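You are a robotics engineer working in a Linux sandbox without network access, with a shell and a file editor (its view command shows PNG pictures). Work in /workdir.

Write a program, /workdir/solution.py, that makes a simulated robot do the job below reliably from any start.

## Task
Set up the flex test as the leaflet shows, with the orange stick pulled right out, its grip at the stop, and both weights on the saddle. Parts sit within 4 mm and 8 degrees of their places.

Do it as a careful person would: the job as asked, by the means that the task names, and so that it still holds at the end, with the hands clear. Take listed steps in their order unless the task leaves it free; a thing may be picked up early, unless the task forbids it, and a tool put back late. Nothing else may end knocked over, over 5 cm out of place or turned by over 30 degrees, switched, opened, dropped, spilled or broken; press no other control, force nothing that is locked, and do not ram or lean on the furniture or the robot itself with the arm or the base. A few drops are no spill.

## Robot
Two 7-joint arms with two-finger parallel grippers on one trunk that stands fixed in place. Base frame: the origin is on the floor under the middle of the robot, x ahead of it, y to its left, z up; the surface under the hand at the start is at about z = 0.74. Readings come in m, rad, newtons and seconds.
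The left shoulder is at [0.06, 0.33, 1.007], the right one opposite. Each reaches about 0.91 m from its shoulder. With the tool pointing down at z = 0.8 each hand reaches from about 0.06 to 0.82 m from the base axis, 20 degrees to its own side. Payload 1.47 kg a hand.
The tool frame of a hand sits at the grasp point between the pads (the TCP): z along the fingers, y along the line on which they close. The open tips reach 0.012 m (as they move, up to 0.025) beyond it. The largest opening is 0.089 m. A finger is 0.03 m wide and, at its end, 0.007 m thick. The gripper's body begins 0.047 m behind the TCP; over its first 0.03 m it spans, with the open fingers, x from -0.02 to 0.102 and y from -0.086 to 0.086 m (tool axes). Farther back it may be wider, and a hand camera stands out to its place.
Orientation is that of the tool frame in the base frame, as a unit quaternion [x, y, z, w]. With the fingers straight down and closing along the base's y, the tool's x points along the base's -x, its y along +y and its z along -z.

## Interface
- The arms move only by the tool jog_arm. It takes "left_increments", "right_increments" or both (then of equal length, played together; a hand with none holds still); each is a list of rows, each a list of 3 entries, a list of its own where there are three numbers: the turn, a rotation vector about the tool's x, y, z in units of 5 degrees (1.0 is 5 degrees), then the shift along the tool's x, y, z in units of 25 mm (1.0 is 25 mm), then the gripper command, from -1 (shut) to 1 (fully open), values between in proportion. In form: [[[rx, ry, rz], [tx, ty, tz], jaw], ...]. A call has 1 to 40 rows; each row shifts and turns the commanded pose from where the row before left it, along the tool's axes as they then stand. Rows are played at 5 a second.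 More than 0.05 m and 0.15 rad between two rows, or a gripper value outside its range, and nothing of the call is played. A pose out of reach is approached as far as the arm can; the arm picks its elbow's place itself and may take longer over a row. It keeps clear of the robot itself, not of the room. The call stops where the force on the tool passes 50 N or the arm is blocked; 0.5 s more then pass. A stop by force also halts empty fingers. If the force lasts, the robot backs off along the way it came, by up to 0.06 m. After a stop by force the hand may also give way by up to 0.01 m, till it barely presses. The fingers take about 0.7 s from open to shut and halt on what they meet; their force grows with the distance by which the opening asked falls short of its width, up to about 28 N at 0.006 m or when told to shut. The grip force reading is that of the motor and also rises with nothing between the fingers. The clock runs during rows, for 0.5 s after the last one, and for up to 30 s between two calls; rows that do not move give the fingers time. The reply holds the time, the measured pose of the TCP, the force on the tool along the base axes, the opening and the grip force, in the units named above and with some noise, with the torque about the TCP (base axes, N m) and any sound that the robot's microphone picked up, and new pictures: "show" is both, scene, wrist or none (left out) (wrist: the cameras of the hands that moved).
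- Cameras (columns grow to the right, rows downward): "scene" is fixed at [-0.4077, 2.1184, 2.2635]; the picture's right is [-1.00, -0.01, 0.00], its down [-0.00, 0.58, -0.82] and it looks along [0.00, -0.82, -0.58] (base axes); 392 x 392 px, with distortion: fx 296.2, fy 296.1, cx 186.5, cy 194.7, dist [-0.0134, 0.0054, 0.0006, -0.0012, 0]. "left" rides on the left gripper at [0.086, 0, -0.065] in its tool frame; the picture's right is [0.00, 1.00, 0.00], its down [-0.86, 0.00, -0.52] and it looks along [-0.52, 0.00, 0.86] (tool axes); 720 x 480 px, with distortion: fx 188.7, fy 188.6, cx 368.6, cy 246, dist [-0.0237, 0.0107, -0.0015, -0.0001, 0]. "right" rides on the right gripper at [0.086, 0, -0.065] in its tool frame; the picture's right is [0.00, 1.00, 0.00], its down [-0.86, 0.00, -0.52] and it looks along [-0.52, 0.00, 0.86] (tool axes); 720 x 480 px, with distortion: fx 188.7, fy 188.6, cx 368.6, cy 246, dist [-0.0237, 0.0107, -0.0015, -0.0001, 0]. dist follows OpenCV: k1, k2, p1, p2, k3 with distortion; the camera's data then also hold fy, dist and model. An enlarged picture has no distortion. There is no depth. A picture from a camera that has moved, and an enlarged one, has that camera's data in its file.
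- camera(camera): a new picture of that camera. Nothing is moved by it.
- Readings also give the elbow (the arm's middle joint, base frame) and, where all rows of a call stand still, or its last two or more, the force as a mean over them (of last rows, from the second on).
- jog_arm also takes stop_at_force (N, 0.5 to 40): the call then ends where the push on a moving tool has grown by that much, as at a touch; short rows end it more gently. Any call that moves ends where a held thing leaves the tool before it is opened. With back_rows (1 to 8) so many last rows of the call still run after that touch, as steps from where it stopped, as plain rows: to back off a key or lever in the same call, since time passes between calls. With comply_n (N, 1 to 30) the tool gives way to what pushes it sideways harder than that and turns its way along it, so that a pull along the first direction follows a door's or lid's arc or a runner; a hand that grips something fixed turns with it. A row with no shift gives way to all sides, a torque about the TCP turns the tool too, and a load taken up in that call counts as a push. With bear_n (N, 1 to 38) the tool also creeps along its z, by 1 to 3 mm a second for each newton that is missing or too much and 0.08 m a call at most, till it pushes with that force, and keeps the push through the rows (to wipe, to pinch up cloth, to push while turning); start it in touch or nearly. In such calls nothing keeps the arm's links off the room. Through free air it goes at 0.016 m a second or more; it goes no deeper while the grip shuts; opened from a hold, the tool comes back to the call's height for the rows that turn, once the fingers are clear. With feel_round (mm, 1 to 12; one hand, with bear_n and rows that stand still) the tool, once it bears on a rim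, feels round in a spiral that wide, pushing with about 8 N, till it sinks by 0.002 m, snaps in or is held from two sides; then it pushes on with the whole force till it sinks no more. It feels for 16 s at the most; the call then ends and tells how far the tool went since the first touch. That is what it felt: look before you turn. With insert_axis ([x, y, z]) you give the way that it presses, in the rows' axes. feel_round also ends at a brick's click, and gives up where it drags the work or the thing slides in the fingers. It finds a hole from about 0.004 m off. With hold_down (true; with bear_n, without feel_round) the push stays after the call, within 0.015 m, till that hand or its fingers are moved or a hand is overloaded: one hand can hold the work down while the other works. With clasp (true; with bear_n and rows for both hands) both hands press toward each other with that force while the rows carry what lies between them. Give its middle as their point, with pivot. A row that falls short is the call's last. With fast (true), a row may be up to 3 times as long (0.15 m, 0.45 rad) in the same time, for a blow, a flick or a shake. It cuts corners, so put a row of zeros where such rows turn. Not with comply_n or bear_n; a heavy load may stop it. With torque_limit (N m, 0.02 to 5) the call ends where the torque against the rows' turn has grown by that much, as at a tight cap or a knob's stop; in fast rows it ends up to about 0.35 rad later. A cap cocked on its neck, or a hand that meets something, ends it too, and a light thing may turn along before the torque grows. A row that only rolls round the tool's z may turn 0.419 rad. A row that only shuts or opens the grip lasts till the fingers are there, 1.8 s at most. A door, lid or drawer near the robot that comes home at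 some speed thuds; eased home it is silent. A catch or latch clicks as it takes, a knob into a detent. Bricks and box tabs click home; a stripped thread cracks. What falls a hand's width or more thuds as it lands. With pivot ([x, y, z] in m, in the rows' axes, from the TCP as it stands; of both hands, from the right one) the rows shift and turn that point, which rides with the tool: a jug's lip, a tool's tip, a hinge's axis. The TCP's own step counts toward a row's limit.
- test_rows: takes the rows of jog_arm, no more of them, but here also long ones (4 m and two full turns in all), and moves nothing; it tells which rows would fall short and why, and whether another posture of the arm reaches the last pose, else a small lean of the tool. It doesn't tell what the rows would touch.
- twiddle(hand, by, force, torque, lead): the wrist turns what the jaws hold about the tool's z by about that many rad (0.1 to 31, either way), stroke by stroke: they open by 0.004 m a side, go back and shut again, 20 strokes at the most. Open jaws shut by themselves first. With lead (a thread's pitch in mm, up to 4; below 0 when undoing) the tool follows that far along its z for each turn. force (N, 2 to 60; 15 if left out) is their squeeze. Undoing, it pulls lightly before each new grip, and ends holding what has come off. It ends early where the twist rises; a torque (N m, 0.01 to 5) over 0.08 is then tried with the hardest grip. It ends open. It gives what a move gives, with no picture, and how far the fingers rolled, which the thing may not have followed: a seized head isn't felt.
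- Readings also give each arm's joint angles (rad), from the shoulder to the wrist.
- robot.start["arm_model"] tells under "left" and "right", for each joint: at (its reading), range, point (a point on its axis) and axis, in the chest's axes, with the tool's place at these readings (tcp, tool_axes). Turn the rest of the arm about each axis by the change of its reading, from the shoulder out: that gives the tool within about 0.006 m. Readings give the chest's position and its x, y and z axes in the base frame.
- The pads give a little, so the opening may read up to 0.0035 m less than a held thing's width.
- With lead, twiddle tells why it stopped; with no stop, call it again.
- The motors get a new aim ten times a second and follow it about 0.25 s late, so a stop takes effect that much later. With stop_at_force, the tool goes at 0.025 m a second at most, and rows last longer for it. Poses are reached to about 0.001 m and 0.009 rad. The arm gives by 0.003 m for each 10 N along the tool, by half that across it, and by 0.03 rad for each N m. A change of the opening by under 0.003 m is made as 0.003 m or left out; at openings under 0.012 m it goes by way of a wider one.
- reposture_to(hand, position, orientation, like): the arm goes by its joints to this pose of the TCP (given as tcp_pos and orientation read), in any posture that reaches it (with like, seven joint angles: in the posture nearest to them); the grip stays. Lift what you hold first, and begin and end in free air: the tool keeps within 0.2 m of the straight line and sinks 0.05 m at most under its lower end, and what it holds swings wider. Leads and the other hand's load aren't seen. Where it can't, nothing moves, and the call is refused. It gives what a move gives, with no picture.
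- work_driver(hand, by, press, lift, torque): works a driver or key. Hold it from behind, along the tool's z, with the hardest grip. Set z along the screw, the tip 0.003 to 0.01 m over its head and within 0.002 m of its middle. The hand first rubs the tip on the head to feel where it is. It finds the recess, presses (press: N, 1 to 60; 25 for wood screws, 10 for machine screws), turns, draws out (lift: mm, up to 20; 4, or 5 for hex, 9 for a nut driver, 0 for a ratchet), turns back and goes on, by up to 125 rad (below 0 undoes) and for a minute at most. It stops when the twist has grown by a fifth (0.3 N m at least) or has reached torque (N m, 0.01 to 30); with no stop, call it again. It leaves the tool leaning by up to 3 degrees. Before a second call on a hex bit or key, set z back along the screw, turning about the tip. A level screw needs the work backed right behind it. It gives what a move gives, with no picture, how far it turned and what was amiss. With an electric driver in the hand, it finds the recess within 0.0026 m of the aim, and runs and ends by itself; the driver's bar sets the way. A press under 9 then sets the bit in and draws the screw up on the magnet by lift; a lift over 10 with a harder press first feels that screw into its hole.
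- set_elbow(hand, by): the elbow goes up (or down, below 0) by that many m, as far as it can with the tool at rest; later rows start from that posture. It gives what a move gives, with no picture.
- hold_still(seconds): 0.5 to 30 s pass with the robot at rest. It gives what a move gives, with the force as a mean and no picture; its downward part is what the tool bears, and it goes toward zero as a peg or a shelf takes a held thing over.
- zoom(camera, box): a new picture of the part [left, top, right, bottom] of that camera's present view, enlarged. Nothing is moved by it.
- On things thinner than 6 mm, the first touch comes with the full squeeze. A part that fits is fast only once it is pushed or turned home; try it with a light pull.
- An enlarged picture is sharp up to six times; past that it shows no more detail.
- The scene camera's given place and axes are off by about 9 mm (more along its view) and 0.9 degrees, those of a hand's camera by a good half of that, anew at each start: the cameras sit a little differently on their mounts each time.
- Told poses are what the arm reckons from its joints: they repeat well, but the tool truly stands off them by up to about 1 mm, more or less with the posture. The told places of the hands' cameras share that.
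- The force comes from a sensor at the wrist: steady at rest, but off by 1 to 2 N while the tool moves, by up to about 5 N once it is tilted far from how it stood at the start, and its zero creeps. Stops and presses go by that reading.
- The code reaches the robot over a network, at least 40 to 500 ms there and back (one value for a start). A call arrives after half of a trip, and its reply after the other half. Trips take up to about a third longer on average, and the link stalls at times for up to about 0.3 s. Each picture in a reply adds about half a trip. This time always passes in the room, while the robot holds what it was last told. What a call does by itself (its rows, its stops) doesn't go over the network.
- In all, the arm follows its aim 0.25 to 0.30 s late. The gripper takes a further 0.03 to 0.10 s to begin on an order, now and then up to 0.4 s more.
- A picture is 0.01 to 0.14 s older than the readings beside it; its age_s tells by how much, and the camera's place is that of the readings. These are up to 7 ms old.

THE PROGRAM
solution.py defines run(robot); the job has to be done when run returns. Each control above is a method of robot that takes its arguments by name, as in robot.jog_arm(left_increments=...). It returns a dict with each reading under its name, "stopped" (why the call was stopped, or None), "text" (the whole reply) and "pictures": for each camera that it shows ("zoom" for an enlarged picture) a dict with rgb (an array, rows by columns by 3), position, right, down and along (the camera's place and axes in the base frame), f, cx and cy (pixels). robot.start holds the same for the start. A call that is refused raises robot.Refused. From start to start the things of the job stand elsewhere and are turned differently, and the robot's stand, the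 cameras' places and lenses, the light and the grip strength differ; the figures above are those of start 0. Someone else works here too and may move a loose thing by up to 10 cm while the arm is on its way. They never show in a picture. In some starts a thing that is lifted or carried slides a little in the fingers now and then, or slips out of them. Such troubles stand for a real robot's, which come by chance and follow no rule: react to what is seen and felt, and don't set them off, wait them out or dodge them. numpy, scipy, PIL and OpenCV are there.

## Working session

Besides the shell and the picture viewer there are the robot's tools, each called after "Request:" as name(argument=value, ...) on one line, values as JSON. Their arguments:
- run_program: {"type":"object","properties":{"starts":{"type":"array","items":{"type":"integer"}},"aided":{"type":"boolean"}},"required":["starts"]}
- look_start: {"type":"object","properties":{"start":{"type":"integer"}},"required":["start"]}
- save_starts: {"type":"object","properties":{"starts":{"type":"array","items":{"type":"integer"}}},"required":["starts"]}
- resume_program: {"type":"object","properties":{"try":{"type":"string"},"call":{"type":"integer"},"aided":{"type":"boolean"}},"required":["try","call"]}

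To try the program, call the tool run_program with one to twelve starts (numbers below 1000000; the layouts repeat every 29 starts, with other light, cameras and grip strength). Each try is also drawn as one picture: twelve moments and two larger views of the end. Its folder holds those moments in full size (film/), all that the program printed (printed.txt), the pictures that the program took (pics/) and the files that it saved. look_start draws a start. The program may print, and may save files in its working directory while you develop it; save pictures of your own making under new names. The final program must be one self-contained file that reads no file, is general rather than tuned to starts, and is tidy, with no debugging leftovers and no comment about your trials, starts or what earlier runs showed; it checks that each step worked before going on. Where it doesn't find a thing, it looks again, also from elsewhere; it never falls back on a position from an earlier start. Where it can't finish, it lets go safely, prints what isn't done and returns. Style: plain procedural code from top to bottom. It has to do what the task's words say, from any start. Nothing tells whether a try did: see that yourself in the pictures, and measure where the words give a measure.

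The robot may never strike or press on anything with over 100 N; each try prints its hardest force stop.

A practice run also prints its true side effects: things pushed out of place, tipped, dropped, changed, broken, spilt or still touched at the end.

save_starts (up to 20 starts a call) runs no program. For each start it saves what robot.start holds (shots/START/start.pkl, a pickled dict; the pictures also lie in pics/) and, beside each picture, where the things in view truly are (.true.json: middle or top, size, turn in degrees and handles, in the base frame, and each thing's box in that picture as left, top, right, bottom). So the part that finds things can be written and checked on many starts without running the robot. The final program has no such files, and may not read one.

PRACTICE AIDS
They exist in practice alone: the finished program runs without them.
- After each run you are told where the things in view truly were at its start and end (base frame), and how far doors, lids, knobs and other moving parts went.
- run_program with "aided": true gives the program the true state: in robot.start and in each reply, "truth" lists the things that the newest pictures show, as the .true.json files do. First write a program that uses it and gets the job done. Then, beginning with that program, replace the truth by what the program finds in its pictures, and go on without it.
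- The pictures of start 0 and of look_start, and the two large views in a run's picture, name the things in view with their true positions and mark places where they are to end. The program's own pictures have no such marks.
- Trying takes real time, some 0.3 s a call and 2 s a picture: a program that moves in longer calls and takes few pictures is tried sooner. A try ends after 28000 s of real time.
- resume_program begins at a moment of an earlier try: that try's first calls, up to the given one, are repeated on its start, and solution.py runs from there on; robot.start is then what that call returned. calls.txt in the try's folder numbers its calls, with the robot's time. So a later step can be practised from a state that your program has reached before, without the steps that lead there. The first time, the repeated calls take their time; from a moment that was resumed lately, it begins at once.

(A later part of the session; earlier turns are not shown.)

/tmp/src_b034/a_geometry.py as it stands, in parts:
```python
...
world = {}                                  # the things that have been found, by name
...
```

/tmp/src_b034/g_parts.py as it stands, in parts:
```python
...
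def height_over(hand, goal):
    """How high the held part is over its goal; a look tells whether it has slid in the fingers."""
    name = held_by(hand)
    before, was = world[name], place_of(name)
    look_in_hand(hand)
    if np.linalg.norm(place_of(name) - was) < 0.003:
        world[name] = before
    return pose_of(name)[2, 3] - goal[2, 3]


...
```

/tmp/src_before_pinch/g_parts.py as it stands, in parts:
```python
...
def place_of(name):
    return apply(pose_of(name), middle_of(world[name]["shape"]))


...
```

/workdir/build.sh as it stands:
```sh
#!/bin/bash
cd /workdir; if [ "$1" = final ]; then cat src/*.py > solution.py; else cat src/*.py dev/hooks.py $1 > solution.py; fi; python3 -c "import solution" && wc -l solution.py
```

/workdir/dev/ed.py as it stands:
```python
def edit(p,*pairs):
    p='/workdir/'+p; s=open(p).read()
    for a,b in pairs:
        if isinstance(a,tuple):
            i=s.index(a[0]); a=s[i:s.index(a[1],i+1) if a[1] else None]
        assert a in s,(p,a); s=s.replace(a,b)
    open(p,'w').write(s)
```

```bash
cd /workdir && python3 - <<'E'
exec(open('/workdir/dev/ed.py').read())
edit('src/g_parts.py',('''    if np.linalg.norm(place_of(name) - was) < 0.003:
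        world[name] = before''','''    slide = place_of(name) - was
    if np.linalg.norm(slide) < 0.003 and slide[2] > -0.0015:
        world[name] = before'''))
E
cat src/c_fit.py src/c_see.py; python3 /tmp/unused.py; cat src/*.py | awk 'length>120'
```

```text
# ---------------------------------------------------------------- fitting shapes to pictures
# A thing is a shape with a pose: in the base frame, or in a tool frame when it has a "hand".

def new_thing(shape, pose, hand=None):
    return {"shape": shape, "pose": pose, "hand": hand}


def new_shot(picture, hand, width):
    rgb, f = picture["rgb"], picture["f"]
    if "dist" in picture:
        lens = np.array([[f, 0, picture["cx"]], [0, picture["fy"], picture["cy"]], [0, 0, 1]])
        ideal = lens.copy()
        ideal[1, 1] = f
        rgb = cv2.undistort(rgb, lens, np.array(picture["dist"], float), None, ideal)
    axes = Rotation.from_matrix(np.column_stack([picture["right"], picture["down"], picture["along"]]))
    told = frame(picture["position"], axes.as_matrix())
    return {"rgb": rgb, "f": f, "centre": np.array([picture["cx"], picture["cy"]]) - 0.5, "hand": hand,
            "told": told, "tool": told @ inverse(CAMERA_IN_TOOL), "width": width, "blurred": {}}


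def camera_pose(shot):
    return shot["told"] @ mounts[shot["hand"]]["pose"]


def pose_in_base(thing, shot):
    if thing["hand"] is None:
        return thing["pose"]
    return shot["tool"] @ thing["pose"]


def to_pixels(shot, points):
    """Pixels of points given in the camera's frame."""
    return shot["centre"] + shot["f"] * points[..., :2] / np.maximum(points[..., 2:], 1e-3)


def project(shot, points):
    return to_pixels(shot, apply(inverse(camera_pose(shot)), points))


def on_level(shot, pixels, z):
    """Where the rays through pixels meet the level z."""
    camera = camera_pose(shot)
    slopes = (np.asarray(pixels) - shot["centre"]) / shot["f"]
    rays = np.concatenate([slopes, np.ones_like(slopes[..., :1])], -1) @ camera[:3, :3].T
    return camera[:3, 3] + rays * (z - camera[2, 3]) / np.minimum(rays[..., 2:], -1e-3)


def blurred(shot, sigma):
    if sigma not in shot["blurred"]:
        shot["blurred"][sigma] = cv2.GaussianBlur(np.log(shot["rgb"].astype(np.float32) + 30), (0, 0), sigma)
    return shot["blurred"][sigma]


def own_hand(shot):
    return new_thing(hand_shape(shot["width"], whole=False), np.eye(4), shot["hand"])


def visible_edges(shot, thing, screens):
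    """The thing's edge points in view: own frame, camera frame, pixels, normals in the picture."""
    pose, camera = pose_in_base(thing, shot), camera_pose(shot)
    eye = apply(inverse(pose), camera[:3, 3])
    points, tangents = edge_points(thing["shape"], eye)
    to_camera = inverse(camera) @ pose
    seen = apply(to_camera, points)
    pixels = to_pixels(shot, seen)
    along = to_pixels(shot, apply(to_camera, points + tangents * 1e-4)) - pixels
    size = np.array(shot["rgb"].shape[1::-1])
    keep = (seen[:, 2] > 0.03) & (pixels > 6).all(1) & (pixels < size - 7).all(1)
    keep &= np.linalg.norm(along, axis=1) > 0.2e-4 * shot["f"] / np.maximum(seen[:, 2], 0.03)
    keep[keep] = ~hidden(thing["shape"], eye, points[keep], -0.15 * MM)
    for screen in [] if thing is shot.get("fingers") else screens + [own_hand(shot)]:
        if screen is not thing and screen["hand"] in (None, shot["hand"]):
            back = inverse(pose_in_base(screen, shot))
            keep[keep] = ~hidden(screen["shape"], apply(back, camera[:3, 3]), apply(back @ pose, points[keep]),
                                 -0.15 * MM)
    return points[keep], seen[keep], pixels[keep], unit(along[keep])[:, ::-1] * [1, -1]


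def edge_candidates(shot, pixels, normals, reach):
    """Offsets along the normals at which the picture has edges, and how clear these are."""
    sigma = 1.2 if reach < 10 else 2.0
    offsets = np.arange(-reach - 2, reach + 3.0)
    across = pixels[:, None] + offsets[:, None] * normals[:, None]
    profile = 0
    for aside in (-3, 0, 3):
        grid = (across + aside * normals[:, None, ::-1] * [1, -1]).astype(np.float32)
        profile = profile + cv2.remap(blurred(shot, sigma), grid, None, cv2.INTER_LINEAR,
                                      borderMode=cv2.BORDER_REPLICATE) / 3
    rise = np.linalg.norm(profile[:, 2:] - profile[:, :-2], axis=2) * sigma
    before, middle, after = rise[:, :-2], rise[:, 1:-1], rise[:, 2:]
    peak = (middle >= before) & (middle > after) & (middle > 0.035)
    exact = offsets[2:-2] + np.where(peak, 0.5 * (after - before) / (2 * middle - before - after + 1e-9), 0)
    return exact, np.where(peak, middle ** 2 / (middle ** 2 + 0.12 ** 2), 0)


def jacobian(points, pull):
    return np.hstack([pull, np.cross(points, pull)])


def fit(shots, loose, fixed=(), screens=(), reaches=(24, 12, 6, 3)):
    """Moves the loose things (and camera mounts) till their edges lie on those of the pictures.

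    loose holds pairs of a thing and how far it may stray from its pose (mm and degrees, own axes).
    """
    homes = [thing["pose"] for thing, _ in loose]
    firmness = 1 / (np.array([play for _, play in loose]) * np.r_[[MM] * 3, [np.pi / 180] * 3]).ravel() ** 2
    column = {id(thing): 6 * k for k, (thing, _) in enumerate(loose)}
    things = [thing for thing, _ in loose if "shape" in thing] + list(fixed)
    for reach in reaches:
        rows, offsets, clarity = [], [], []
        for shot in shots:
            present = [thing for thing in things if thing["hand"] in (None, shot["hand"])]
            for thing in [shot["fingers"]] if "fingers" in shot else present:
                own, seen, pixels, normals = visible_edges(shot, thing, present + list(screens))
                if len(own) == 0:
                    continue
                pull = np.c_[normals, -(normals * seen[:, :2]).sum(1) / seen[:, 2]] * shot["f"] / seen[:, 2:]
                row = np.zeros((len(own), len(firmness)))
                if id(thing) in column:
                    turn = (inverse(camera_pose(shot)) @ pose_in_base(thing, shot))[:3, :3]
                    row[:, column[id(thing)]:][:, :6] = jacobian(own, pull @ turn)
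                if id(mounts[shot["hand"]]) in column:
                    row[:, column[id(mounts[shot["hand"]])]:][:, :6] = -jacobian(seen, pull)
                found = edge_candidates(shot, pixels, normals, reach)
                rows.append(row), offsets.append(found[0]), clarity.append(found[1])
        if not rows:
            return
        rows, offsets, clarity = np.vstack(rows), np.vstack(offsets), np.vstack(clarity)
        strayed = np.concatenate([untwist(inverse(home) @ thing["pose"]) for home, (thing, _) in zip(homes, loose)])
        step = np.zeros(len(firmness))
        for blur in reach * np.array([0.6, 0.6, 0.45, 0.45, 0.3, 0.3]):
            chance = clarity * np.exp(-0.5 * ((offsets - (rows @ step)[:, None]) / blur) ** 2)
            best = np.arange(len(rows)), chance.argmax(1)
            weighted = rows.T * chance[best] / (blur + 2) ** 2
            step = np.linalg.solve(weighted @ rows + np.diag(firmness), weighted @ offsets[best] - firmness * strayed)
        for k, (thing, _) in enumerate(loose):
            thing["pose"] = thing["pose"] @ twist(step[6 * k:6 * k + 6])


def agreement(shots, thing, screens=()):
    """The share of the thing's edge points in view that lie on an edge of the pictures, and their number."""
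    hits = []
    for shot in shots:
        _, _, pixels, normals = visible_edges(shot, thing, list(screens))
        if len(pixels):
            offsets, clarity = edge_candidates(shot, pixels, normals, 3)
            hits.extend(((clarity > 0.15) & (np.abs(offsets) < 2)).any(1))
    return (np.mean(hits) if hits else 0.0), len(hits)


def best_fit(shots, shape, poses, play, screens, reaches=(16, 10, 6, 3)):
    """Fits a shape from several guesses, favouring the first; gives the best score and that thing.

    Edges across a long shape count as much as all others, as they alone fix it lengthwise.
    """
    across = np.abs(shape["tangents"][:, 0]) < 0.99
    marks = dict(shape, points=shape["points"][across], tangents=shape["tangents"][across],
                 shafts=[shaft for shaft in shape["shafts"] if shaft[1][0] == 0])
    results = []
    for pose in poses:
        thing = new_thing(shape, pose)
        fit(shots, [(thing, play)], screens=screens, reaches=reaches)
        shares = [agreement(shots, dict(thing, shape=part), screens)[0] for part in (shape, marks)]
        results.append((np.mean(shares) + 0.04 * (not results), thing))
    return max(results, key=lambda entry: entry[0])


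# ---------------------------------------------------------------- recognising things by colour and outline

def learn_table_colour(shot):
    places = [(x, y, TABLE) for x in np.arange(0.3, 0.7, 0.01) for y in np.arange(-0.3, 0.6, 0.01)]
    light = np.log(sample(shot["rgb"].astype(np.float32), project(shot, places)[None])[0] + 8)
    light = light[np.isfinite(light).all(1)]
    table_colour[shot["hand"]] = np.median(light - light[:, 1:2], axis=0) + np.median(light[:, 1])


def sample(image, pixels):
    return cv2.remap(image, pixels.astype(np.float32), None, cv2.INTER_LINEAR, borderValue=(np.nan,) * 3)


def colour_mask(shot, colour):
    light = np.log(cv2.GaussianBlur(shot["rgb"].astype(np.float32), (0, 0), 0.7) + 8) - table_colour[shot["hand"]]
    level, red, blue = light[..., 1], light[..., 0] - light[..., 1], light[..., 2] - light[..., 1]
    grey = (red < 0.25) & (blue > -0.35) & (blue - red < 0.2)
    shade = level + 1.8 * np.maximum(red - blue - 0.12, 0)
    return {"blue": blue - red > 0.3,
            "red": (red > 0.3) & (blue > -np.minimum(0.55 * red, 1.2 * (red - 0.27))),
            "orange": (red > 0.42) & (blue < -0.65 * red) & (blue > -1.6 * red),
            "brass": blue + 0.8 * red < -0.36,
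            "black": grey & (shade < -0.75),
            "maybe black": grey & (shade < -0.4),
            "maybe brass": (shot["rgb"][..., 0] > 245) & (blue + 0.8 * red < -0.12),
            "wood": (red - blue > 0.22) & (level > -0.6)}.get(colour, False)


def reduced(shot, scale):
    small = cv2.resize(shot["rgb"], None, fx=scale, fy=scale, interpolation=cv2.INTER_AREA)
    return dict(shot, rgb=small, f=shot["f"] * scale, centre=(shot["centre"] + 0.5) * scale - 0.5, blurred={})


def tinted(shape):
    return [shape["corners"][k] for k in shape["tinted"]] if "tinted" in shape else shape["corners"]


def silhouette(shot, thing, solids=None):
    """The pixels that a thing's tinted solids, or the given ones, cover."""
    mask = np.zeros(shot["rgb"].shape[:2], np.uint8)
    to_camera = inverse(camera_pose(shot)) @ pose_in_base(thing, shot)
    for corners in solids or tinted(thing["shape"]):
        seen = apply(to_camera, corners)
        if seen[:, 2].max() > 0.01:
            cv2.fillConvexPoly(mask, cv2.convexHull((to_pixels(shot, seen) * 16).astype(np.int32)), 1, shift=4)
    return mask


def screens_for(name, hand):
    return [thing for other, thing in world.items() if other != name and thing["hand"] in (None, hand)]


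def evidence(shot, name, colour, ignored=("leaflet", *BOARDS)):
    """Per pixel: 1 where the thing's colour shows, 0.25 where it may, -1 where it does not, 0 where it is hidden."""
    found = colour_mask(shot, colour)
    votes = np.where(found, 1, np.where(colour_mask(shot, "maybe " + colour), 0.25, -1)).astype(np.float32)
    for other, thing in [("hand", own_hand(shot))] + list(world.items()):
        if other not in (name, *ignored) and thing["hand"] in (None, shot["hand"]):
            raised = thing["shape"]["corners"][other == "bed":]
            cover = cv2.dilate(silhouette(shot, thing, raised), np.ones((3, 3))) > 0
            votes[cover if colour in thing["shape"]["colours"] else cover & ~found] = 0
    return votes


def patches(shot, name):
    """Places on the table where a patch of the thing's colour and about its size shows, the likeliest first."""
    votes = evidence(shot, name, KIT[name]["shape"]["colours"][0], ignored=BOARDS)
    _, _, stats, middles = cv2.connectedComponentsWithStats((votes == 1).astype(np.uint8))
    found = []
    for area, middle in zip(stats[1:, cv2.CC_STAT_AREA], middles[1:]):
        place = on_level(shot, middle, TABLE + 0.025)
        ray = apply(inverse(camera_pose(shot)), place)
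        size = area * (ray[2] / shot["f"]) ** 2 * ray[2] / np.linalg.norm(ray) / 0.002
        if 0.15 < size < 3.5 and 0.15 < place[0] < 0.95 and -0.55 < place[1] < 0.85:
            found.append((abs(np.log(size)), place))
    return [place for _, place in sorted(found, key=lambda entry: entry[0])]


def overlap(shot, votes, thing):
    """How well the thing's silhouette and the patch of colour that it touches cover each other (0 to 1)."""
    inside = silhouette(shot, thing) > 0
    labels = cv2.connectedComponents((votes == 1).astype(np.uint8))[1]
    near = cv2.dilate(inside.astype(np.uint8), np.ones((13, 13))) > 0
    spilt = np.isin(labels, labels[inside]) & (votes == 1) & near & ~inside
    covered = np.where(votes == 1, 1, 0.8 * (votes > 0))[inside].sum()
    return covered / max((spilt | inside & (votes != 0)).sum(), 0.3 * inside.sum(), 1)


def outline_of(thing):
    return apply(thing["pose"], np.vstack(thing["shape"]["corners"]))


def middle_of(shape):
    corners = np.vstack(tinted(shape))
    return (corners.min(0) + corners.max(0)) / 2


def recognise(shot, name, guesses, play, slide=0, tries=6):
    """Ranks guesses by colour, each slid by up to slide mm, and fits the best; gives a score and a thing."""
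    middle = middle_of(guesses[0]["shape"])
    depth = apply(inverse(camera_pose(shot)) @ pose_in_base(guesses[0], shot), middle)[2]
    small = reduced(shot, np.clip(depth / shot["f"] / MM, 0.05, 1))
    votes, ranked = evidence(small, name, guesses[0]["shape"]["colours"][0]), []
    padded = np.pad(votes, slide)
    for guess in guesses:
        cover = silhouette(small, guess)
        left, top, width, height = cv2.boundingRect(cover)
        if width and slide:
            match = cv2.matchTemplate(padded[top:top + height + 2 * slide, left:left + width + 2 * slide],
                                      cover[top:top + height, left:left + width].astype(np.float32), cv2.TM_CCORR)
            _, score, _, corner = cv2.minMaxLoc(match)
            centre = apply(guess["pose"], middle)
            target = on_level(small, project(small, centre) + corner - slide, centre[2])
            ranked.append((score, dict(guess, pose=shift(*target - centre) @ guess["pose"])))
        elif width:
            ranked.append(((votes * cover).sum(), dict(guess)))
    ranked.sort(key=lambda entry: -entry[0])
    screens, results = screens_for(name, shot["hand"]), [(0, None)]
    for _, thing in ranked[:tries]:
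        fit([shot], [(thing, play)], screens=screens, reaches=(20, 12, 6, 3))
        share, count = agreement([shot], thing, screens)
        results.append((share * overlap(small, votes, thing) * (count > 40), thing))
    return max(results, key=lambda entry: entry[0])


def footing(place):
    """The level under a place, and the turns of a thing there that leans on the edge of a board or the bed."""
    level, leans = TABLE, []
    for name in SLABS:
        if name in world:
            half = world[name]["shape"]["corners"][0].max(0)
            local = apply(inverse(world[name]["pose"]), place)[:2]
            side = np.argmax(np.abs(local) - half[:2])
            beyond = abs(local[side]) - half[side]
            level = max(level, TABLE + half[2] * (beyond < 0))
            if abs(beyond) < 0.04:
                outward = world[name]["pose"][:3, side] * np.sign(local[side])
                leans += [spin(np.cross(Z, outward), angle) for angle in (12, 24)]
    return level, leans


def lying(name, turn, place, level):
    """The pose of a part that lies on a level, so turned, with its middle over place."""
    corners = apply(turn, np.vstack(KIT[name]["shape"]["corners"]))
    middle = apply(turn, middle_of(KIT[name]["shape"]))
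    return shift(place[0] - middle[0], place[1] - middle[1], level - corners[:, 2].min()) @ turn


def by_edges(shot, name):
    """Fits a part as it was last seen by its edges alone, as glare may wash its colour out."""
    screens = screens_for(name, shot["hand"])
    starts = [shift(x * MM, y * MM) @ world[name]["pose"] for x, y in itertools.product((0, -4, 4), repeat=2)]
    thing = best_fit([shot], world[name]["shape"], starts, (5, 5, 4, 4, 4, 5), screens)[1]
    share, count = agreement([shot], thing, screens)
    return 0.8 * share * (count > 100), thing


def recognise_part(shot, name, place):
    """Tries the part upright, leaning on an edge and, failing these, toppled."""
    part, (level, leans) = KIT[name], footing(place)
    upright = [spin(Z, yaw) for yaw in ([0] if part is WEIGHT else range(0, 180, 10))]
    groups = [[lying(name, turn, place, level) for turn in upright],
              [lying(name, lean @ turn, place, TABLE) for lean in leans for turn in upright],
              [lying(name, spin(Z, yaw) @ turn, place, level) for turn in part["toppled"] for yaw in range(0, 360, 12)]]
    best = (0, None)
    for poses, handicap, enough in zip(groups, (0, 0.03, 0.03), (1, 1, 0.72)):
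        if poses and best[0] < enough:
            guesses = [new_thing(part["shape"], pose) for pose in poses]
            score, thing = recognise(shot, name, guesses, (10, 10, 4, 5, 5, 10), 30)
            best = max(best, (score - handicap, thing), key=lambda entry: entry[0])
    if best[0] < 0.72 and name in world:
        best = max(best, by_edges(shot, name), key=lambda entry: entry[0])
    if best[1]:
        if slope(best[1]["pose"]) < (5 if leans else 15):
            middle, yaw = apply(best[1]["pose"], middle_of(part["shape"])), bearing(best[1]["pose"][:3, 0])
            best[1]["pose"] = shift(*middle) @ spin(Z, yaw) @ shift(*-middle_of(part["shape"]))
        ground(shot, best[1])
    return best


def ground(shot, thing):
    """Slides a fitted thing along the line of sight till it rests on the table, a board or the bed."""
    ray = apply(thing["pose"], middle_of(thing["shape"])) - camera_pose(shot)[:3, 3]
    slabs = [world[name] for name in SLABS if name in world]
    for rise in np.arange(0.025, -0.0125, -0.0005):
        pose = shift(*ray / ray[2] * (rise - 0.0005)) @ thing["pose"]
        points = apply(pose, surface_points(thing["shape"]))
        gaps = [(apply(inverse(slab["pose"]), points) @ slab["shape"]["planes"][0][:, :3].T
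                 + slab["shape"]["planes"][0][:, 3]).max(1).min() for slab in slabs]
        if min(gaps + [points[:, 2].min() - TABLE]) < 0:
            thing["pose"] = shift(*ray / ray[2] * rise) @ thing["pose"]
            return


def recognise_stick(shot, place):
    shape, pixel = KIT["stick"]["shape"], project(shot, place)
    guesses = [new_thing(shape, shift(*on_level(shot, pixel, TABLE + z)) @ spin(Z, yaw) @ shift(*-middle_of(shape)))
               for z in (0.012, 0.035, 0.062) for yaw in range(0, 360, 5)]
    score, stick = recognise(shot, "stick", guesses, (10, 10, 10, 0.01, 2, 5), 30, tries=12)
    if stick is None or (visible_edges(shot, stick, [])[0][:, 0] > 0.13).sum() < 25:
        return 0, None
    return score, stick


def scan(shot, image, rim, xs, ys, yaws):
    """Poses on the table, the best first, at which image is higher at the inner than at the outer points of rim."""
    places = np.array([(x, y, TABLE) for x in np.arange(*xs, 0.008) for y in np.arange(*ys, 0.008)])
    found = []
    for yaw in yaws:
        points = places[:, None] + apply(spin(Z, yaw), np.reshape(rim, (-1, 3)) * MM)
        values = sample(image, project(shot, points)).reshape(len(places), -1, 2)
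        score = np.nan_to_num(np.tanh((values[..., 0] - values[..., 1]) / 0.1)).mean(1)
        found.append((score.max(), shift(*places[score.argmax()]) @ spin(Z, yaw)))
    return [pose for _, pose in sorted(found, key=lambda entry: -entry[0])]


def rectangle_rim(length, width, z):
    rim = [[(x, side * (width / 2 + out), z) for out in (-7, 7)]
           for x in (spread(length, 35) - 0.5) * length for side in (-1, 1)]
    return rim + [[(side * (length / 2 + out), y, z) for out in (-7, 7)]
                  for y in (spread(width, 20) - 0.5) * width for side in (-1, 1)]
['run']
choose unused set() missing {'ready'} shadow set()
```

```bash
cd /workdir && ./build.sh final && grep -nE "truth|open\(|pickle|BUG|debug|TODO" solution.py; md5sum solution.py; cp solution.py /tmp/solution_final1.py
```

```text
1845 solution.py
72be9c3c923c38597ba86790d2028310  solution.py
```

Request:
run_program(starts=[1000,1001,1002,1003,1004,1005,1006,1007,1008,1009])

```text
start 1000: the program ran to its end; ended at 441 s after 266 calls; force stops 0; side effects: none; picture: runs/035_start1000/film.png
truly, at the start (base frame, m): flex test bed middle [0.623, 0.17, 0.797], turned -89.0 degrees; orange test stick middle [0.684, 0.55, 0.775], turned -13.0 degrees; grip rest middle [0.682, -0.155, 0.77], turned -94.0 degrees; tip rest middle [0.676, -0.234, 0.771], turned -94.0 degrees; load saddle middle [0.757, -0.184, 0.777], turned 8.0 degrees; disc weight middle [0.565, -0.177, 0.757], turned -124.0 degrees; disc weight middle [0.589, -0.348, 0.748], turned -146.0 degrees
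truly, at the end (base frame, m): flex test bed middle [0.623, 0.17, 0.797], turned -89.0 degrees; orange test stick middle [0.62, 0.303, 0.802], turned -89.0 degrees; grip rest middle [0.619, 0.355, 0.781], turned -89.0 degrees; tip rest middle [0.627, -0.036, 0.782], turned -89.0 degrees; load saddle middle [0.624, 0.15, 0.837], turned 91.0 degrees; disc weight middle [0.624, 0.15, 0.831], turned -77.0 degrees; disc weight middle [0.624, 0.149, 0.847], turned -133.0 degrees
truly, parts that move: orange test stick middle section slides from 0 (shut) to 120 (open) mm: 0 at the start, 0 to 120 on the way, 120 at the end; orange test stick tip section slides from 0 (shut) to 120 (open) mm: 0 at the start, 0 to 120 on the way, 120 at the end
Trouble with the second weight: the second weight slipped in the right hand
The flex test is set up.

start 1001: the program ran to its end; ended at 538 s after 266 calls; force stops 0; side effects: none; picture: runs/035_start1001/film.png
truly, at the start (base frame, m): flex test bed middle [0.54, 0.227, 0.797], turned -81.0 degrees; orange test stick middle [0.598, 0.575, 0.775], turned 3.0 degrees; grip rest middle [0.6, -0.1, 0.77], turned -90.0 degrees; tip rest middle [0.604, -0.159, 0.771], turned 137.0 degrees; load saddle middle [0.756, -0.086, 0.777], turned -68.0 degrees; disc weight middle [0.73, -0.225, 0.756], turned -156.0 degrees; disc weight middle [0.513, -0.278, 0.748], turned 173.0 degrees; flex test leaflet middle [0.832, 0.255, 0.873], turned -95.0 degrees; weight board middle [0.615, -0.14, 0.744], turned -90.0 degrees
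truly, at the end (base frame, m): flex test bed middle [0.54, 0.227, 0.797], turned -81.0 degrees; orange test stick middle [0.521, 0.359, 0.802], turned -82.0 degrees; grip rest middle [0.513, 0.41, 0.781], turned 98.0 degrees; tip rest middle [0.571, 0.025, 0.782], turned 98.0 degrees; load saddle middle [0.544, 0.208, 0.837], turned -81.0 degrees; disc weight middle [0.544, 0.208, 0.847], turned -89.0 degrees; disc weight middle [0.544, 0.208, 0.831], turned -164.0 degrees; stick board middle [0.623, 0.576, 0.756], turned -87.0 degrees
truly, parts that move: orange test stick middle section slides from 0 (shut) to 120 (open) mm: 0 at the start, 0 to 120 on the way, 120 at the end; orange test stick tip section slides from 0 (shut) to 120 (open) mm: 0 at the start, 0 to 120 on the way, 120 at the end
Trouble with the saddle: the saddle slipped in the right hand
The flex test is set up.

start 1002: the program ran to its end; ended at 507 s after 267 calls; force stops 0; side effects: none; picture: runs/035_start1002/film.png
truly, at the start (base frame, m): flex test bed middle [0.608, 0.23, 0.797], turned -88.0 degrees; orange test stick middle [0.591, 0.585, 0.775], turned 4.0 degrees; grip rest middle [0.599, -0.115, 0.77], turned -86.0 degrees; tip rest middle [0.643, -0.181, 0.771], turned -21.0 degrees; load saddle middle [0.762, -0.154, 0.777], turned 1.0 degrees; disc weight middle [0.359, 0.078, 0.748], turned -117.0 degrees; disc weight middle [0.491, -0.205, 0.757], turned 56.0 degrees
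truly, at the end (base frame, m): flex test bed middle [0.608, 0.23, 0.797], turned -88.0 degrees; orange test stick middle [0.604, 0.363, 0.802], turned -88.0 degrees; grip rest middle [0.603, 0.415, 0.781], turned 92.0 degrees; tip rest middle [0.614, 0.025, 0.782], turned 92.0 degrees; load saddle middle [0.609, 0.209, 0.837], turned -88.0 degrees; disc weight middle [0.61, 0.21, 0.847], turned -50.0 degrees; disc weight middle [0.61, 0.209, 0.831], turned 81.0 degrees; stick board middle [0.616, 0.586, 0.756], turned -86.0 degrees
truly, parts that move: orange test stick middle section slides from 0 (shut) to 120 (open) mm: 0 at the start, 0 to 120 on the way, 120 at the end; orange test stick tip section slides from 0 (shut) to 120 (open) mm: 0 at the start, 0 to 120 on the way, 120 at the end
Trouble with the grip rest: the grip rest slipped in the left hand
The flex test is set up.

start 1003: the program ran to its end; ended at 373 s after 231 calls; force stops 0; side effects: none; picture: runs/035_start1003/film.png
truly, at the start (base frame, m): flex test bed middle [0.541, 0.206, 0.797], turned -69.0 degrees; orange test stick middle [0.625, 0.576, 0.775], turned 15.0 degrees; grip rest middle [0.586, -0.12, 0.77], turned 120.0 degrees; tip rest middle [0.6, -0.18, 0.771], turned -90.0 degrees; load saddle middle [0.748, -0.155, 0.777], turned 5.0 degrees; disc weight middle [0.677, -0.132, 0.757], turned 153.0 degrees; disc weight middle [0.652, -0.266, 0.748], turned 55.0 degrees; weight board middle [0.615, -0.14, 0.744], turned -90.0 degrees; flex test leaflet middle [0.831, 0.21, 0.873], turned -101.0 degrees
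truly, at the end (base frame, m): flex test bed middle [0.541, 0.206, 0.797], turned -69.0 degrees; orange test stick middle [0.494, 0.331, 0.802], turned -69.0 degrees; grip rest middle [0.476, 0.379, 0.781], turned 111.0 degrees; tip rest middle [0.613, 0.014, 0.782], turned -69.0 degrees; load saddle middle [0.549, 0.188, 0.837], turned -69.0 degrees; disc weight middle [0.548, 0.188, 0.831], turned 158.0 degrees; disc weight middle [0.549, 0.188, 0.847], turned 91.0 degrees; stick board middle [0.65, 0.582, 0.756], turned -75.0 degrees
truly, parts that move: orange test stick middle section slides from 0 (shut) to 120 (open) mm: 0 at the start, 0 to 120 on the way, 120 at the end; orange test stick tip section slides from 0 (shut) to 120 (open) mm: 0 at the start, 0 to 120 on the way, 120 at the end
The flex test is set up.

start 1004: the program ran to its end; ended at 427 s after 263 calls; force stops 0; side effects: none; picture: runs/035_start1004/film.png
truly, at the start (base frame, m): flex test bed middle [0.552, 0.23, 0.797], turned -90.0 degrees; orange test stick middle [0.621, 0.586, 0.775], turned 1.0 degrees; grip rest middle [0.614, -0.126, 0.77], turned -97.0 degrees; tip rest middle [0.609, -0.189, 0.771], turned -84.0 degrees; load saddle middle [0.733, -0.074, 0.777], turned 24.0 degrees; disc weight middle [0.405, 0.008, 0.748], turned -85.0 degrees; disc weight middle [0.351, -0.229, 0.748], turned 103.0 degrees; weight board middle [0.619, -0.147, 0.744], turned -84.0 degrees; flex test leaflet middle [0.781, 0.237, 0.873], turned -81.0 degrees
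truly, at the end (base frame, m): flex test bed middle [0.552, 0.23, 0.797], turned -90.0 degrees; orange test stick middle [0.552, 0.363, 0.802], turned -90.0 degrees; grip rest middle [0.551, 0.415, 0.781], turned -90.0 degrees; tip rest middle [0.553, 0.025, 0.782], turned -90.0 degrees; load saddle middle [0.553, 0.21, 0.837], turned 90.0 degrees; disc weight middle [0.553, 0.21, 0.831], turned -55.0 degrees; disc weight middle [0.553, 0.21, 0.847], turned 160.0 degrees; stick board middle [0.647, 0.587, 0.756], turned -89.0 degrees
truly, parts that move: orange test stick middle section slides from 0 (shut) to 120 (open) mm: 0 at the start, 0 to 120 on the way, 120 at the end; orange test stick tip section slides from 0 (shut) to 120 (open) mm: 0 at the start, 0 to 120 on the way, 120 at the end
Trouble with the first weight: the first weight slipped in the left hand
The flex test is set up.

start 1005: the program ran to its end; ended at 374 s after 233 calls; force stops 0; side effects: none; picture: runs/035_start1005/film.png
truly, at the start (base frame, m): flex test bed middle [0.593, 0.222, 0.797], turned -91.0 degrees; orange test stick middle [0.606, 0.595, 0.775], turned -7.0 degrees; grip rest middle [0.638, -0.1, 0.77], turned 179.0 degrees; tip rest middle [0.573, -0.188, 0.771], turned 157.0 degrees; load saddle middle [0.742, -0.074, 0.777], turned 25.0 degrees; disc weight middle [0.436, 0.084, 0.748], turned 54.0 degrees; disc weight middle [0.473, -0.174, 0.757], turned 10.0 degrees; weight board middle [0.62, -0.14, 0.744], turned -90.0 degrees
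truly, at the end (base frame, m): flex test bed middle [0.593, 0.222, 0.797], turned -91.0 degrees; orange test stick middle [0.595, 0.355, 0.802], turned -91.0 degrees; grip rest middle [0.596, 0.407, 0.781], turned -91.0 degrees; tip rest middle [0.59, 0.017, 0.782], turned 89.0 degrees; load saddle middle [0.592, 0.202, 0.837], turned 89.0 degrees; disc weight middle [0.592, 0.202, 0.847], turned 69.0 degrees; disc weight middle [0.593, 0.202, 0.831], turned 55.0 degrees; stick board middle [0.631, 0.592, 0.756], turned -97.0 degrees
truly, parts that move: orange test stick middle section slides from 0 (shut) to 120 (open) mm: 0 at the start, 0 to 120 on the way, 120 at the end; orange test stick tip section slides from 0 (shut) to 120 (open) mm: 0 at the start, 0 to 120 on the way, 120 at the end
The flex test is set up.

start 1006: the program ran to its end; ended at 444 s after 232 calls; force stops 0; side effects: none; picture: runs/035_start1006/film.png
truly, at the start (base frame, m): flex test bed middle [0.565, 0.211, 0.797], turned -91.0 degrees; orange test stick middle [0.628, 0.578, 0.775], turned 12.0 degrees; grip rest middle [0.596, -0.124, 0.77], turned 82.0 degrees; tip rest middle [0.6, -0.18, 0.771], turned -90.0 degrees; load saddle middle [0.702, -0.077, 0.777], turned -53.0 degrees; disc weight middle [0.446, 0.01, 0.748], turned 55.0 degrees; disc weight middle [0.311, -0.087, 0.748], turned 16.0 degrees; weight board middle [0.615, -0.14, 0.744], turned -90.0 degrees; flex test leaflet middle [0.769, 0.214, 0.873], turned -101.0 degrees
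truly, at the end (base frame, m): flex test bed middle [0.565, 0.211, 0.797], turned -91.0 degrees; orange test stick middle [0.568, 0.345, 0.802], turned -91.0 degrees; grip rest middle [0.569, 0.397, 0.781], turned -91.0 degrees; tip rest middle [0.562, 0.007, 0.782], turned -91.0 degrees; load saddle middle [0.566, 0.191, 0.837], turned -91.0 degrees; disc weight middle [0.566, 0.191, 0.847], turned 90.0 degrees; disc weight middle [0.565, 0.191, 0.831], turned 78.0 degrees; stick board middle [0.653, 0.584, 0.756], turned -78.0 degrees
truly, parts that move: orange test stick middle section slides from 0 (shut) to 120 (open) mm: 0 at the start, 0 to 120 on the way, 120 at the end; orange test stick tip section slides from 0 (shut) to 120 (open) mm: 0 at the start, 0 to 120 on the way, 120 at the end
The flex test is set up.

start 1007: the program ran to its end; ended at 589 s after 290 calls; force stops 0; side effects: none; picture: runs/035_start1007/film.png
truly, at the start (base frame, m): flex test bed middle [0.597, 0.168, 0.797], turned 90.0 degrees; orange test stick middle [0.594, 0.54, 0.775], turned 9.0 degrees; grip rest middle [0.566, -0.149, 0.77], turned -92.0 degrees; tip rest middle [0.626, -0.225, 0.771], turned -167.0 degrees; load saddle middle [0.712, -0.19, 0.777], turned -179.0 degrees; disc weight middle [0.489, -0.131, 0.757], turned -127.0 degrees; disc weight middle [0.432, -0.235, 0.757], turned 39.0 degrees; weight board middle [0.579, -0.19, 0.744], turned -92.0 degrees
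truly, at the end (base frame, m): flex test bed middle [0.597, 0.168, 0.797], turned 90.0 degrees; orange test stick middle [0.597, 0.035, 0.802], turned 90.0 degrees; grip rest middle [0.597, -0.017, 0.781], turned -90.0 degrees; tip rest middle [0.598, 0.373, 0.782], turned -90.0 degrees; load saddle middle [0.598, 0.188, 0.837], turned 90.0 degrees; disc weight middle [0.598, 0.188, 0.831], turned -94.0 degrees; disc weight middle [0.598, 0.188, 0.847], turned 103.0 degrees; stick board middle [0.619, 0.544, 0.756], turned -81.0 degrees; orange test stick tip section middle [0.598, 0.333, 0.802], slid to 0.12 (shut 0.0, open 0.12)
truly, parts that move: orange test stick middle section slides from 0 (shut) to 120 (open) mm: 0 at the start, 0 to 120 on the way, 120 at the end; orange test stick tip section slides from 0 (shut) to 120 (open) mm: 0 at the start, 0 to 120 on the way, 120 at the end
Trouble with the first weight: the first weight slipped in the left hand
The flex test is set up.

start 1008: the program ran to its end; ended at 475 s after 273 calls; force stops 0; side effects: none; picture: runs/035_start1008/film.png
truly, at the start (base frame, m): flex test bed middle [0.542, 0.218, 0.797], turned -79.0 degrees; orange test stick middle [0.588, 0.593, 0.775], turned -3.0 degrees; grip rest middle [0.618, -0.096, 0.77], turned 54.0 degrees; tip rest middle [0.607, -0.189, 0.771], turned 12.0 degrees; load saddle middle [0.711, -0.191, 0.777], turned -32.0 degrees; disc weight middle [0.478, -0.142, 0.757], turned 53.0 degrees; disc weight middle [0.49, -0.216, 0.757], turned 9.0 degrees; flex test leaflet middle [0.771, 0.27, 0.873], turned -87.0 degrees
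truly, at the end (base frame, m): flex test bed middle [0.542, 0.218, 0.797], turned -79.0 degrees; orange test stick middle [0.517, 0.348, 0.802], turned -79.0 degrees; grip rest middle [0.506, 0.4, 0.781], turned 101.0 degrees; tip rest middle [0.582, 0.016, 0.782], turned -79.0 degrees; load saddle middle [0.546, 0.199, 0.837], turned -79.0 degrees; disc weight middle [0.547, 0.198, 0.847], turned 124.0 degrees; disc weight middle [0.546, 0.199, 0.831], turned 54.0 degrees; stick board middle [0.613, 0.591, 0.756], turned -93.0 degrees
truly, parts that move: orange test stick middle section slides from 0 (shut) to 120 (open) mm: 0 at the start, 0 to 120 on the way, 119.9 at the end; orange test stick tip section slides from 0 (shut) to 120 (open) mm: 0 at the start, 0 to 120 on the way, 119.7 at the end
Trouble with the stick: the stick slipped in the left hand
The flex test is set up.

start 1009: the program ran to its end; ended at 377 s after 232 calls; force stops 0; side effects: none; picture: runs/035_start1009/film.png
truly, at the start (base frame, m): flex test bed middle [0.647, 0.166, 0.797], turned -89.0 degrees; orange test stick middle [0.685, 0.539, 0.775], turned -9.0 degrees; grip rest middle [0.65, -0.15, 0.77], turned -90.0 degrees; tip rest middle [0.701, -0.234, 0.771], turned -105.0 degrees; load saddle middle [0.75, -0.139, 0.777], turned 2.0 degrees; disc weight middle [0.535, 0.006, 0.748], turned 142.0 degrees; disc weight middle [0.441, -0.233, 0.748], turned 113.0 degrees; weight board middle [0.665, -0.19, 0.744], turned -90.0 degrees
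truly, at the end (base frame, m): flex test bed middle [0.647, 0.166, 0.797], turned -89.0 degrees; orange test stick middle [0.643, 0.299, 0.802], turned -89.0 degrees; grip rest middle [0.642, 0.351, 0.781], turned -89.0 degrees; tip rest middle [0.651, -0.039, 0.782], turned -89.0 degrees; load saddle middle [0.647, 0.146, 0.837], turned -89.0 degrees; disc weight middle [0.647, 0.146, 0.847], turned -171.0 degrees; disc weight middle [0.647, 0.145, 0.831], turned -170.0 degrees
truly, parts that move: orange test stick middle section slides from 0 (shut) to 120 (open) mm: 0 at the start, 0 to 120 on the way, 120 at the end; orange test stick tip section slides from 0 (shut) to 120 (open) mm: 0 at the start, 0 to 120 on the way, 120 at the end
The flex test is set up.
```

```bash
cd /workdir && ls runs/035_start1001 && cat runs/035_start1001/printed.txt | cut -c1-300; grep -l "truly" -r runs/035_start1001 | head
```

```text
calls.txt
film
film.png
pics
printed.txt
solution.py
Trouble with the saddle: the saddle slipped in the right hand
The flex test is set up.
```

View /workdir/runs/035_start1008/film.png

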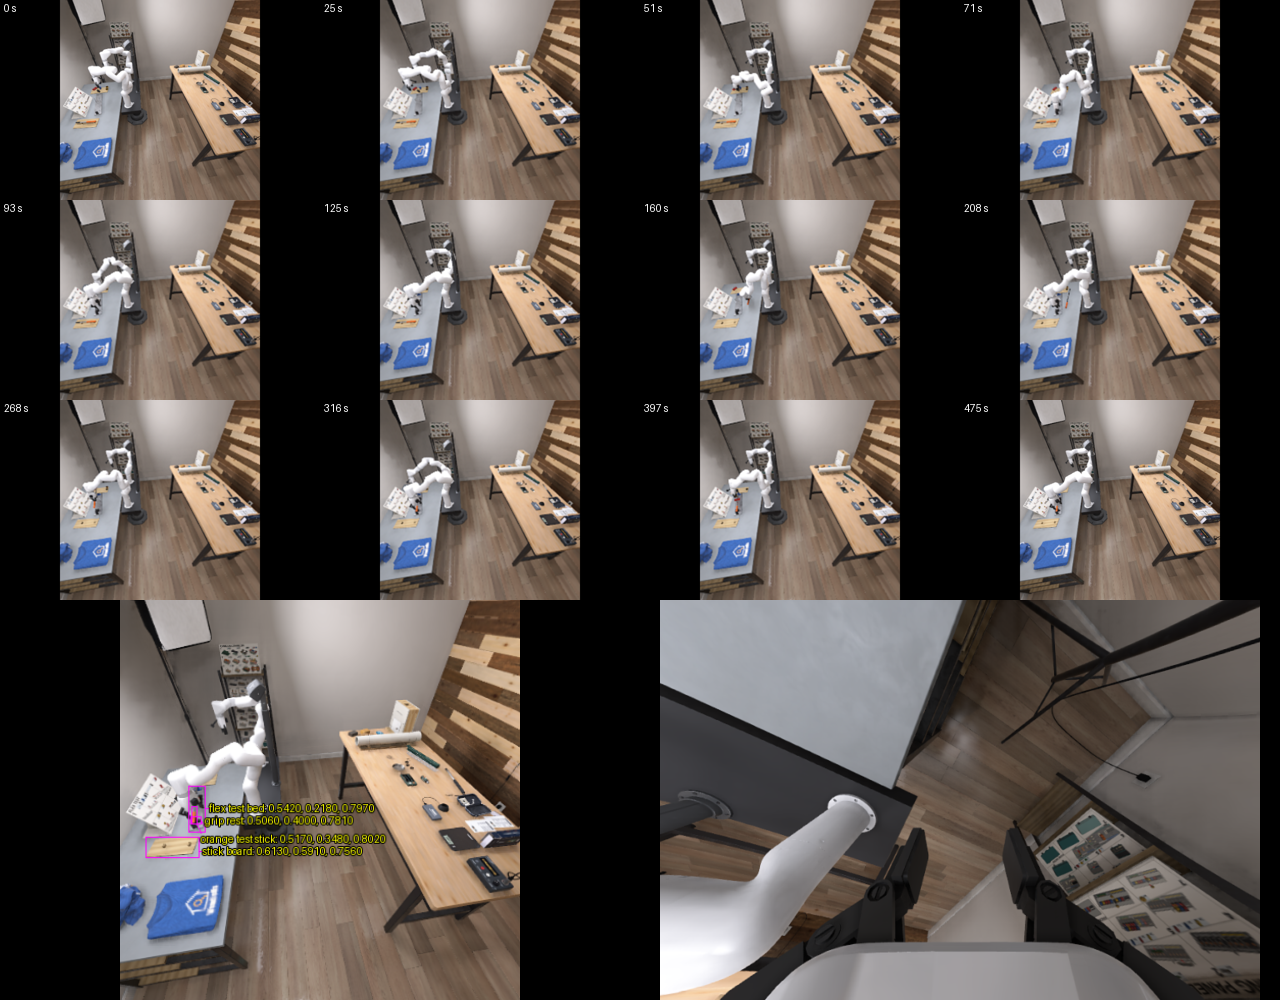

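```bash
cd /workdir && cat > dev/measure.py <<'E'
# rows: start, bed xy, then stick, grip rest, tip rest, saddle (x,y,z,yaw), weights (x,y,z)
import numpy as np,sys
def check(s,bed,stick,grip,tip,sad,w1,w2):
    b=np.array(bed[:2]); g=np.array(grip[:2]); t=np.array(tip[:2])
    u=(t-g)/np.linalg.norm(t-g); n=np.array([-u[1],u[0]])
    worst=0; turn=0
    for p,x,z in ((stick,-133,802),(grip,-185,781),(tip,205,782),(sad,20,837),(min(w1,w2,key=lambda w:w[2]),20,831),(max(w1,w2,key=lambda w:w[2]),20,847)):
        d=(np.array(p[:2])-b)*1000
        worst=max(worst,np.linalg.norm([d@u-x,d@n,p[2]*1000-z]))
        if len(p)>3: turn=max(turn,abs((p[3]-bed[2]+90)%180-90))
    print(s,'worst offset %.1f mm, worst turn %.0f deg'%(worst,turn))
exec(open(sys.argv[1]).read())
E
cat > /tmp/b35.py <<'E'
check(1000,(.623,.17,-89),(.62,.303,.802,-89),(.619,.355,.781,-89),(.627,-.036,.782,-89),(.624,.15,.837,91),(.624,.15,.831),(.624,.149,.847))
check(1001,(.54,.227,-81),(.521,.359,.802,-82),(.513,.41,.781,98),(.571,.025,.782,98),(.544,.208,.837,-81),(.544,.208,.847),(.544,.208,.831))
check(1002,(.608,.23,-88),(.604,.363,.802,-88),(.603,.415,.781,92),(.614,.025,.782,92),(.609,.209,.837,-88),(.61,.21,.847),(.61,.209,.831))
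check(1003,(.541,.206,-69),(.494,.331,.802,-69),(.476,.379,.781,111),(.613,.014,.782,-69),(.549,.188,.837,-69),(.548,.188,.831),(.549,.188,.847))
check(1004,(.552,.23,-90),(.552,.363,.802,-90),(.551,.415,.781,-90),(.553,.025,.782,-90),(.553,.21,.837,90),(.553,.21,.831),(.553,.21,.847))
check(1005,(.593,.222,-91),(.595,.355,.802,-91),(.596,.407,.781,-91),(.59,.017,.782,89),(.592,.202,.837,89),(.592,.202,.847),(.593,.202,.831))
check(1006,(.565,.211,-91),(.568,.345,.802,-91),(.569,.397,.781,-91),(.562,.007,.782,-91),(.566,.191,.837,-91),(.566,.191,.847),(.565,.191,.831))
check(1007,(.597,.168,90),(.597,.035,.802,90),(.597,-.017,.781,-90),(.598,.373,.782,-90),(.598,.188,.837,90),(.598,.188,.831),(.598,.188,.847))
check(1008,(.542,.218,-79),(.517,.348,.802,-79),(.506,.4,.781,101),(.582,.016,.782,-79),(.546,.199,.837,-79),(.547,.198,.847),(.546,.199,.831))
check(1009,(.647,.166,-89),(.643,.299,.802,-89),(.642,.351,.781,-89),(.651,-.039,.782,-89),(.647,.146,.837,-89),(.647,.146,.847),(.647,.145,.831))
E
python3 dev/measure.py /tmp/b35.py; python3 - <<'E'
import glob,cv2,numpy as np
ims=[]
for s in (1007,1008):
    fs=sorted(glob.glob(f'/workdir/runs/035_start{s}/pics/*.png'))
    print(fs[-5:])
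    for f in (fs[-4],fs[-2]):
        ims.append(cv2.resize(cv2.imread(f),(660,440)))
cv2.imwrite('/tmp/m.png',np.vstack([np.hstack(ims[:2]),np.hstack(ims[2:])]))
E
```

```text
1000 worst offset 1.2 mm, worst turn 0 deg
1001 worst offset 1.3 mm, worst turn 1 deg
1002 worst offset 1.8 mm, worst turn 0 deg
1003 worst offset 1.2 mm, worst turn 0 deg
1004 worst offset 0.9 mm, worst turn 0 deg
1005 worst offset 0.7 mm, worst turn 0 deg
1006 worst offset 1.4 mm, worst turn 0 deg
1007 worst offset 0.9 mm, worst turn 0 deg
1008 worst offset 1.2 mm, worst turn 0 deg
1009 worst offset 1.1 mm, worst turn 0 deg
['/workdir/runs/035_start1007/pics/329_zoom.png', '/workdir/runs/035_start1007/pics/331_zoom.png', '/workdir/runs/035_start1007/pics/332_zoom.png', '/workdir/runs/035_start1007/pics/333_zoom.png', '/workdir/runs/035_start1007/pics/334_left.png']
['/workdir/runs/035_start1008/pics/308_zoom.png', '/workdir/runs/035_start1008/pics/310_zoom.png', '/workdir/runs/035_start1008/pics/311_zoom.png', '/workdir/runs/035_start1008/pics/312_zoom.png', '/workdir/runs/035_start1008/pics/313_left.png']
```

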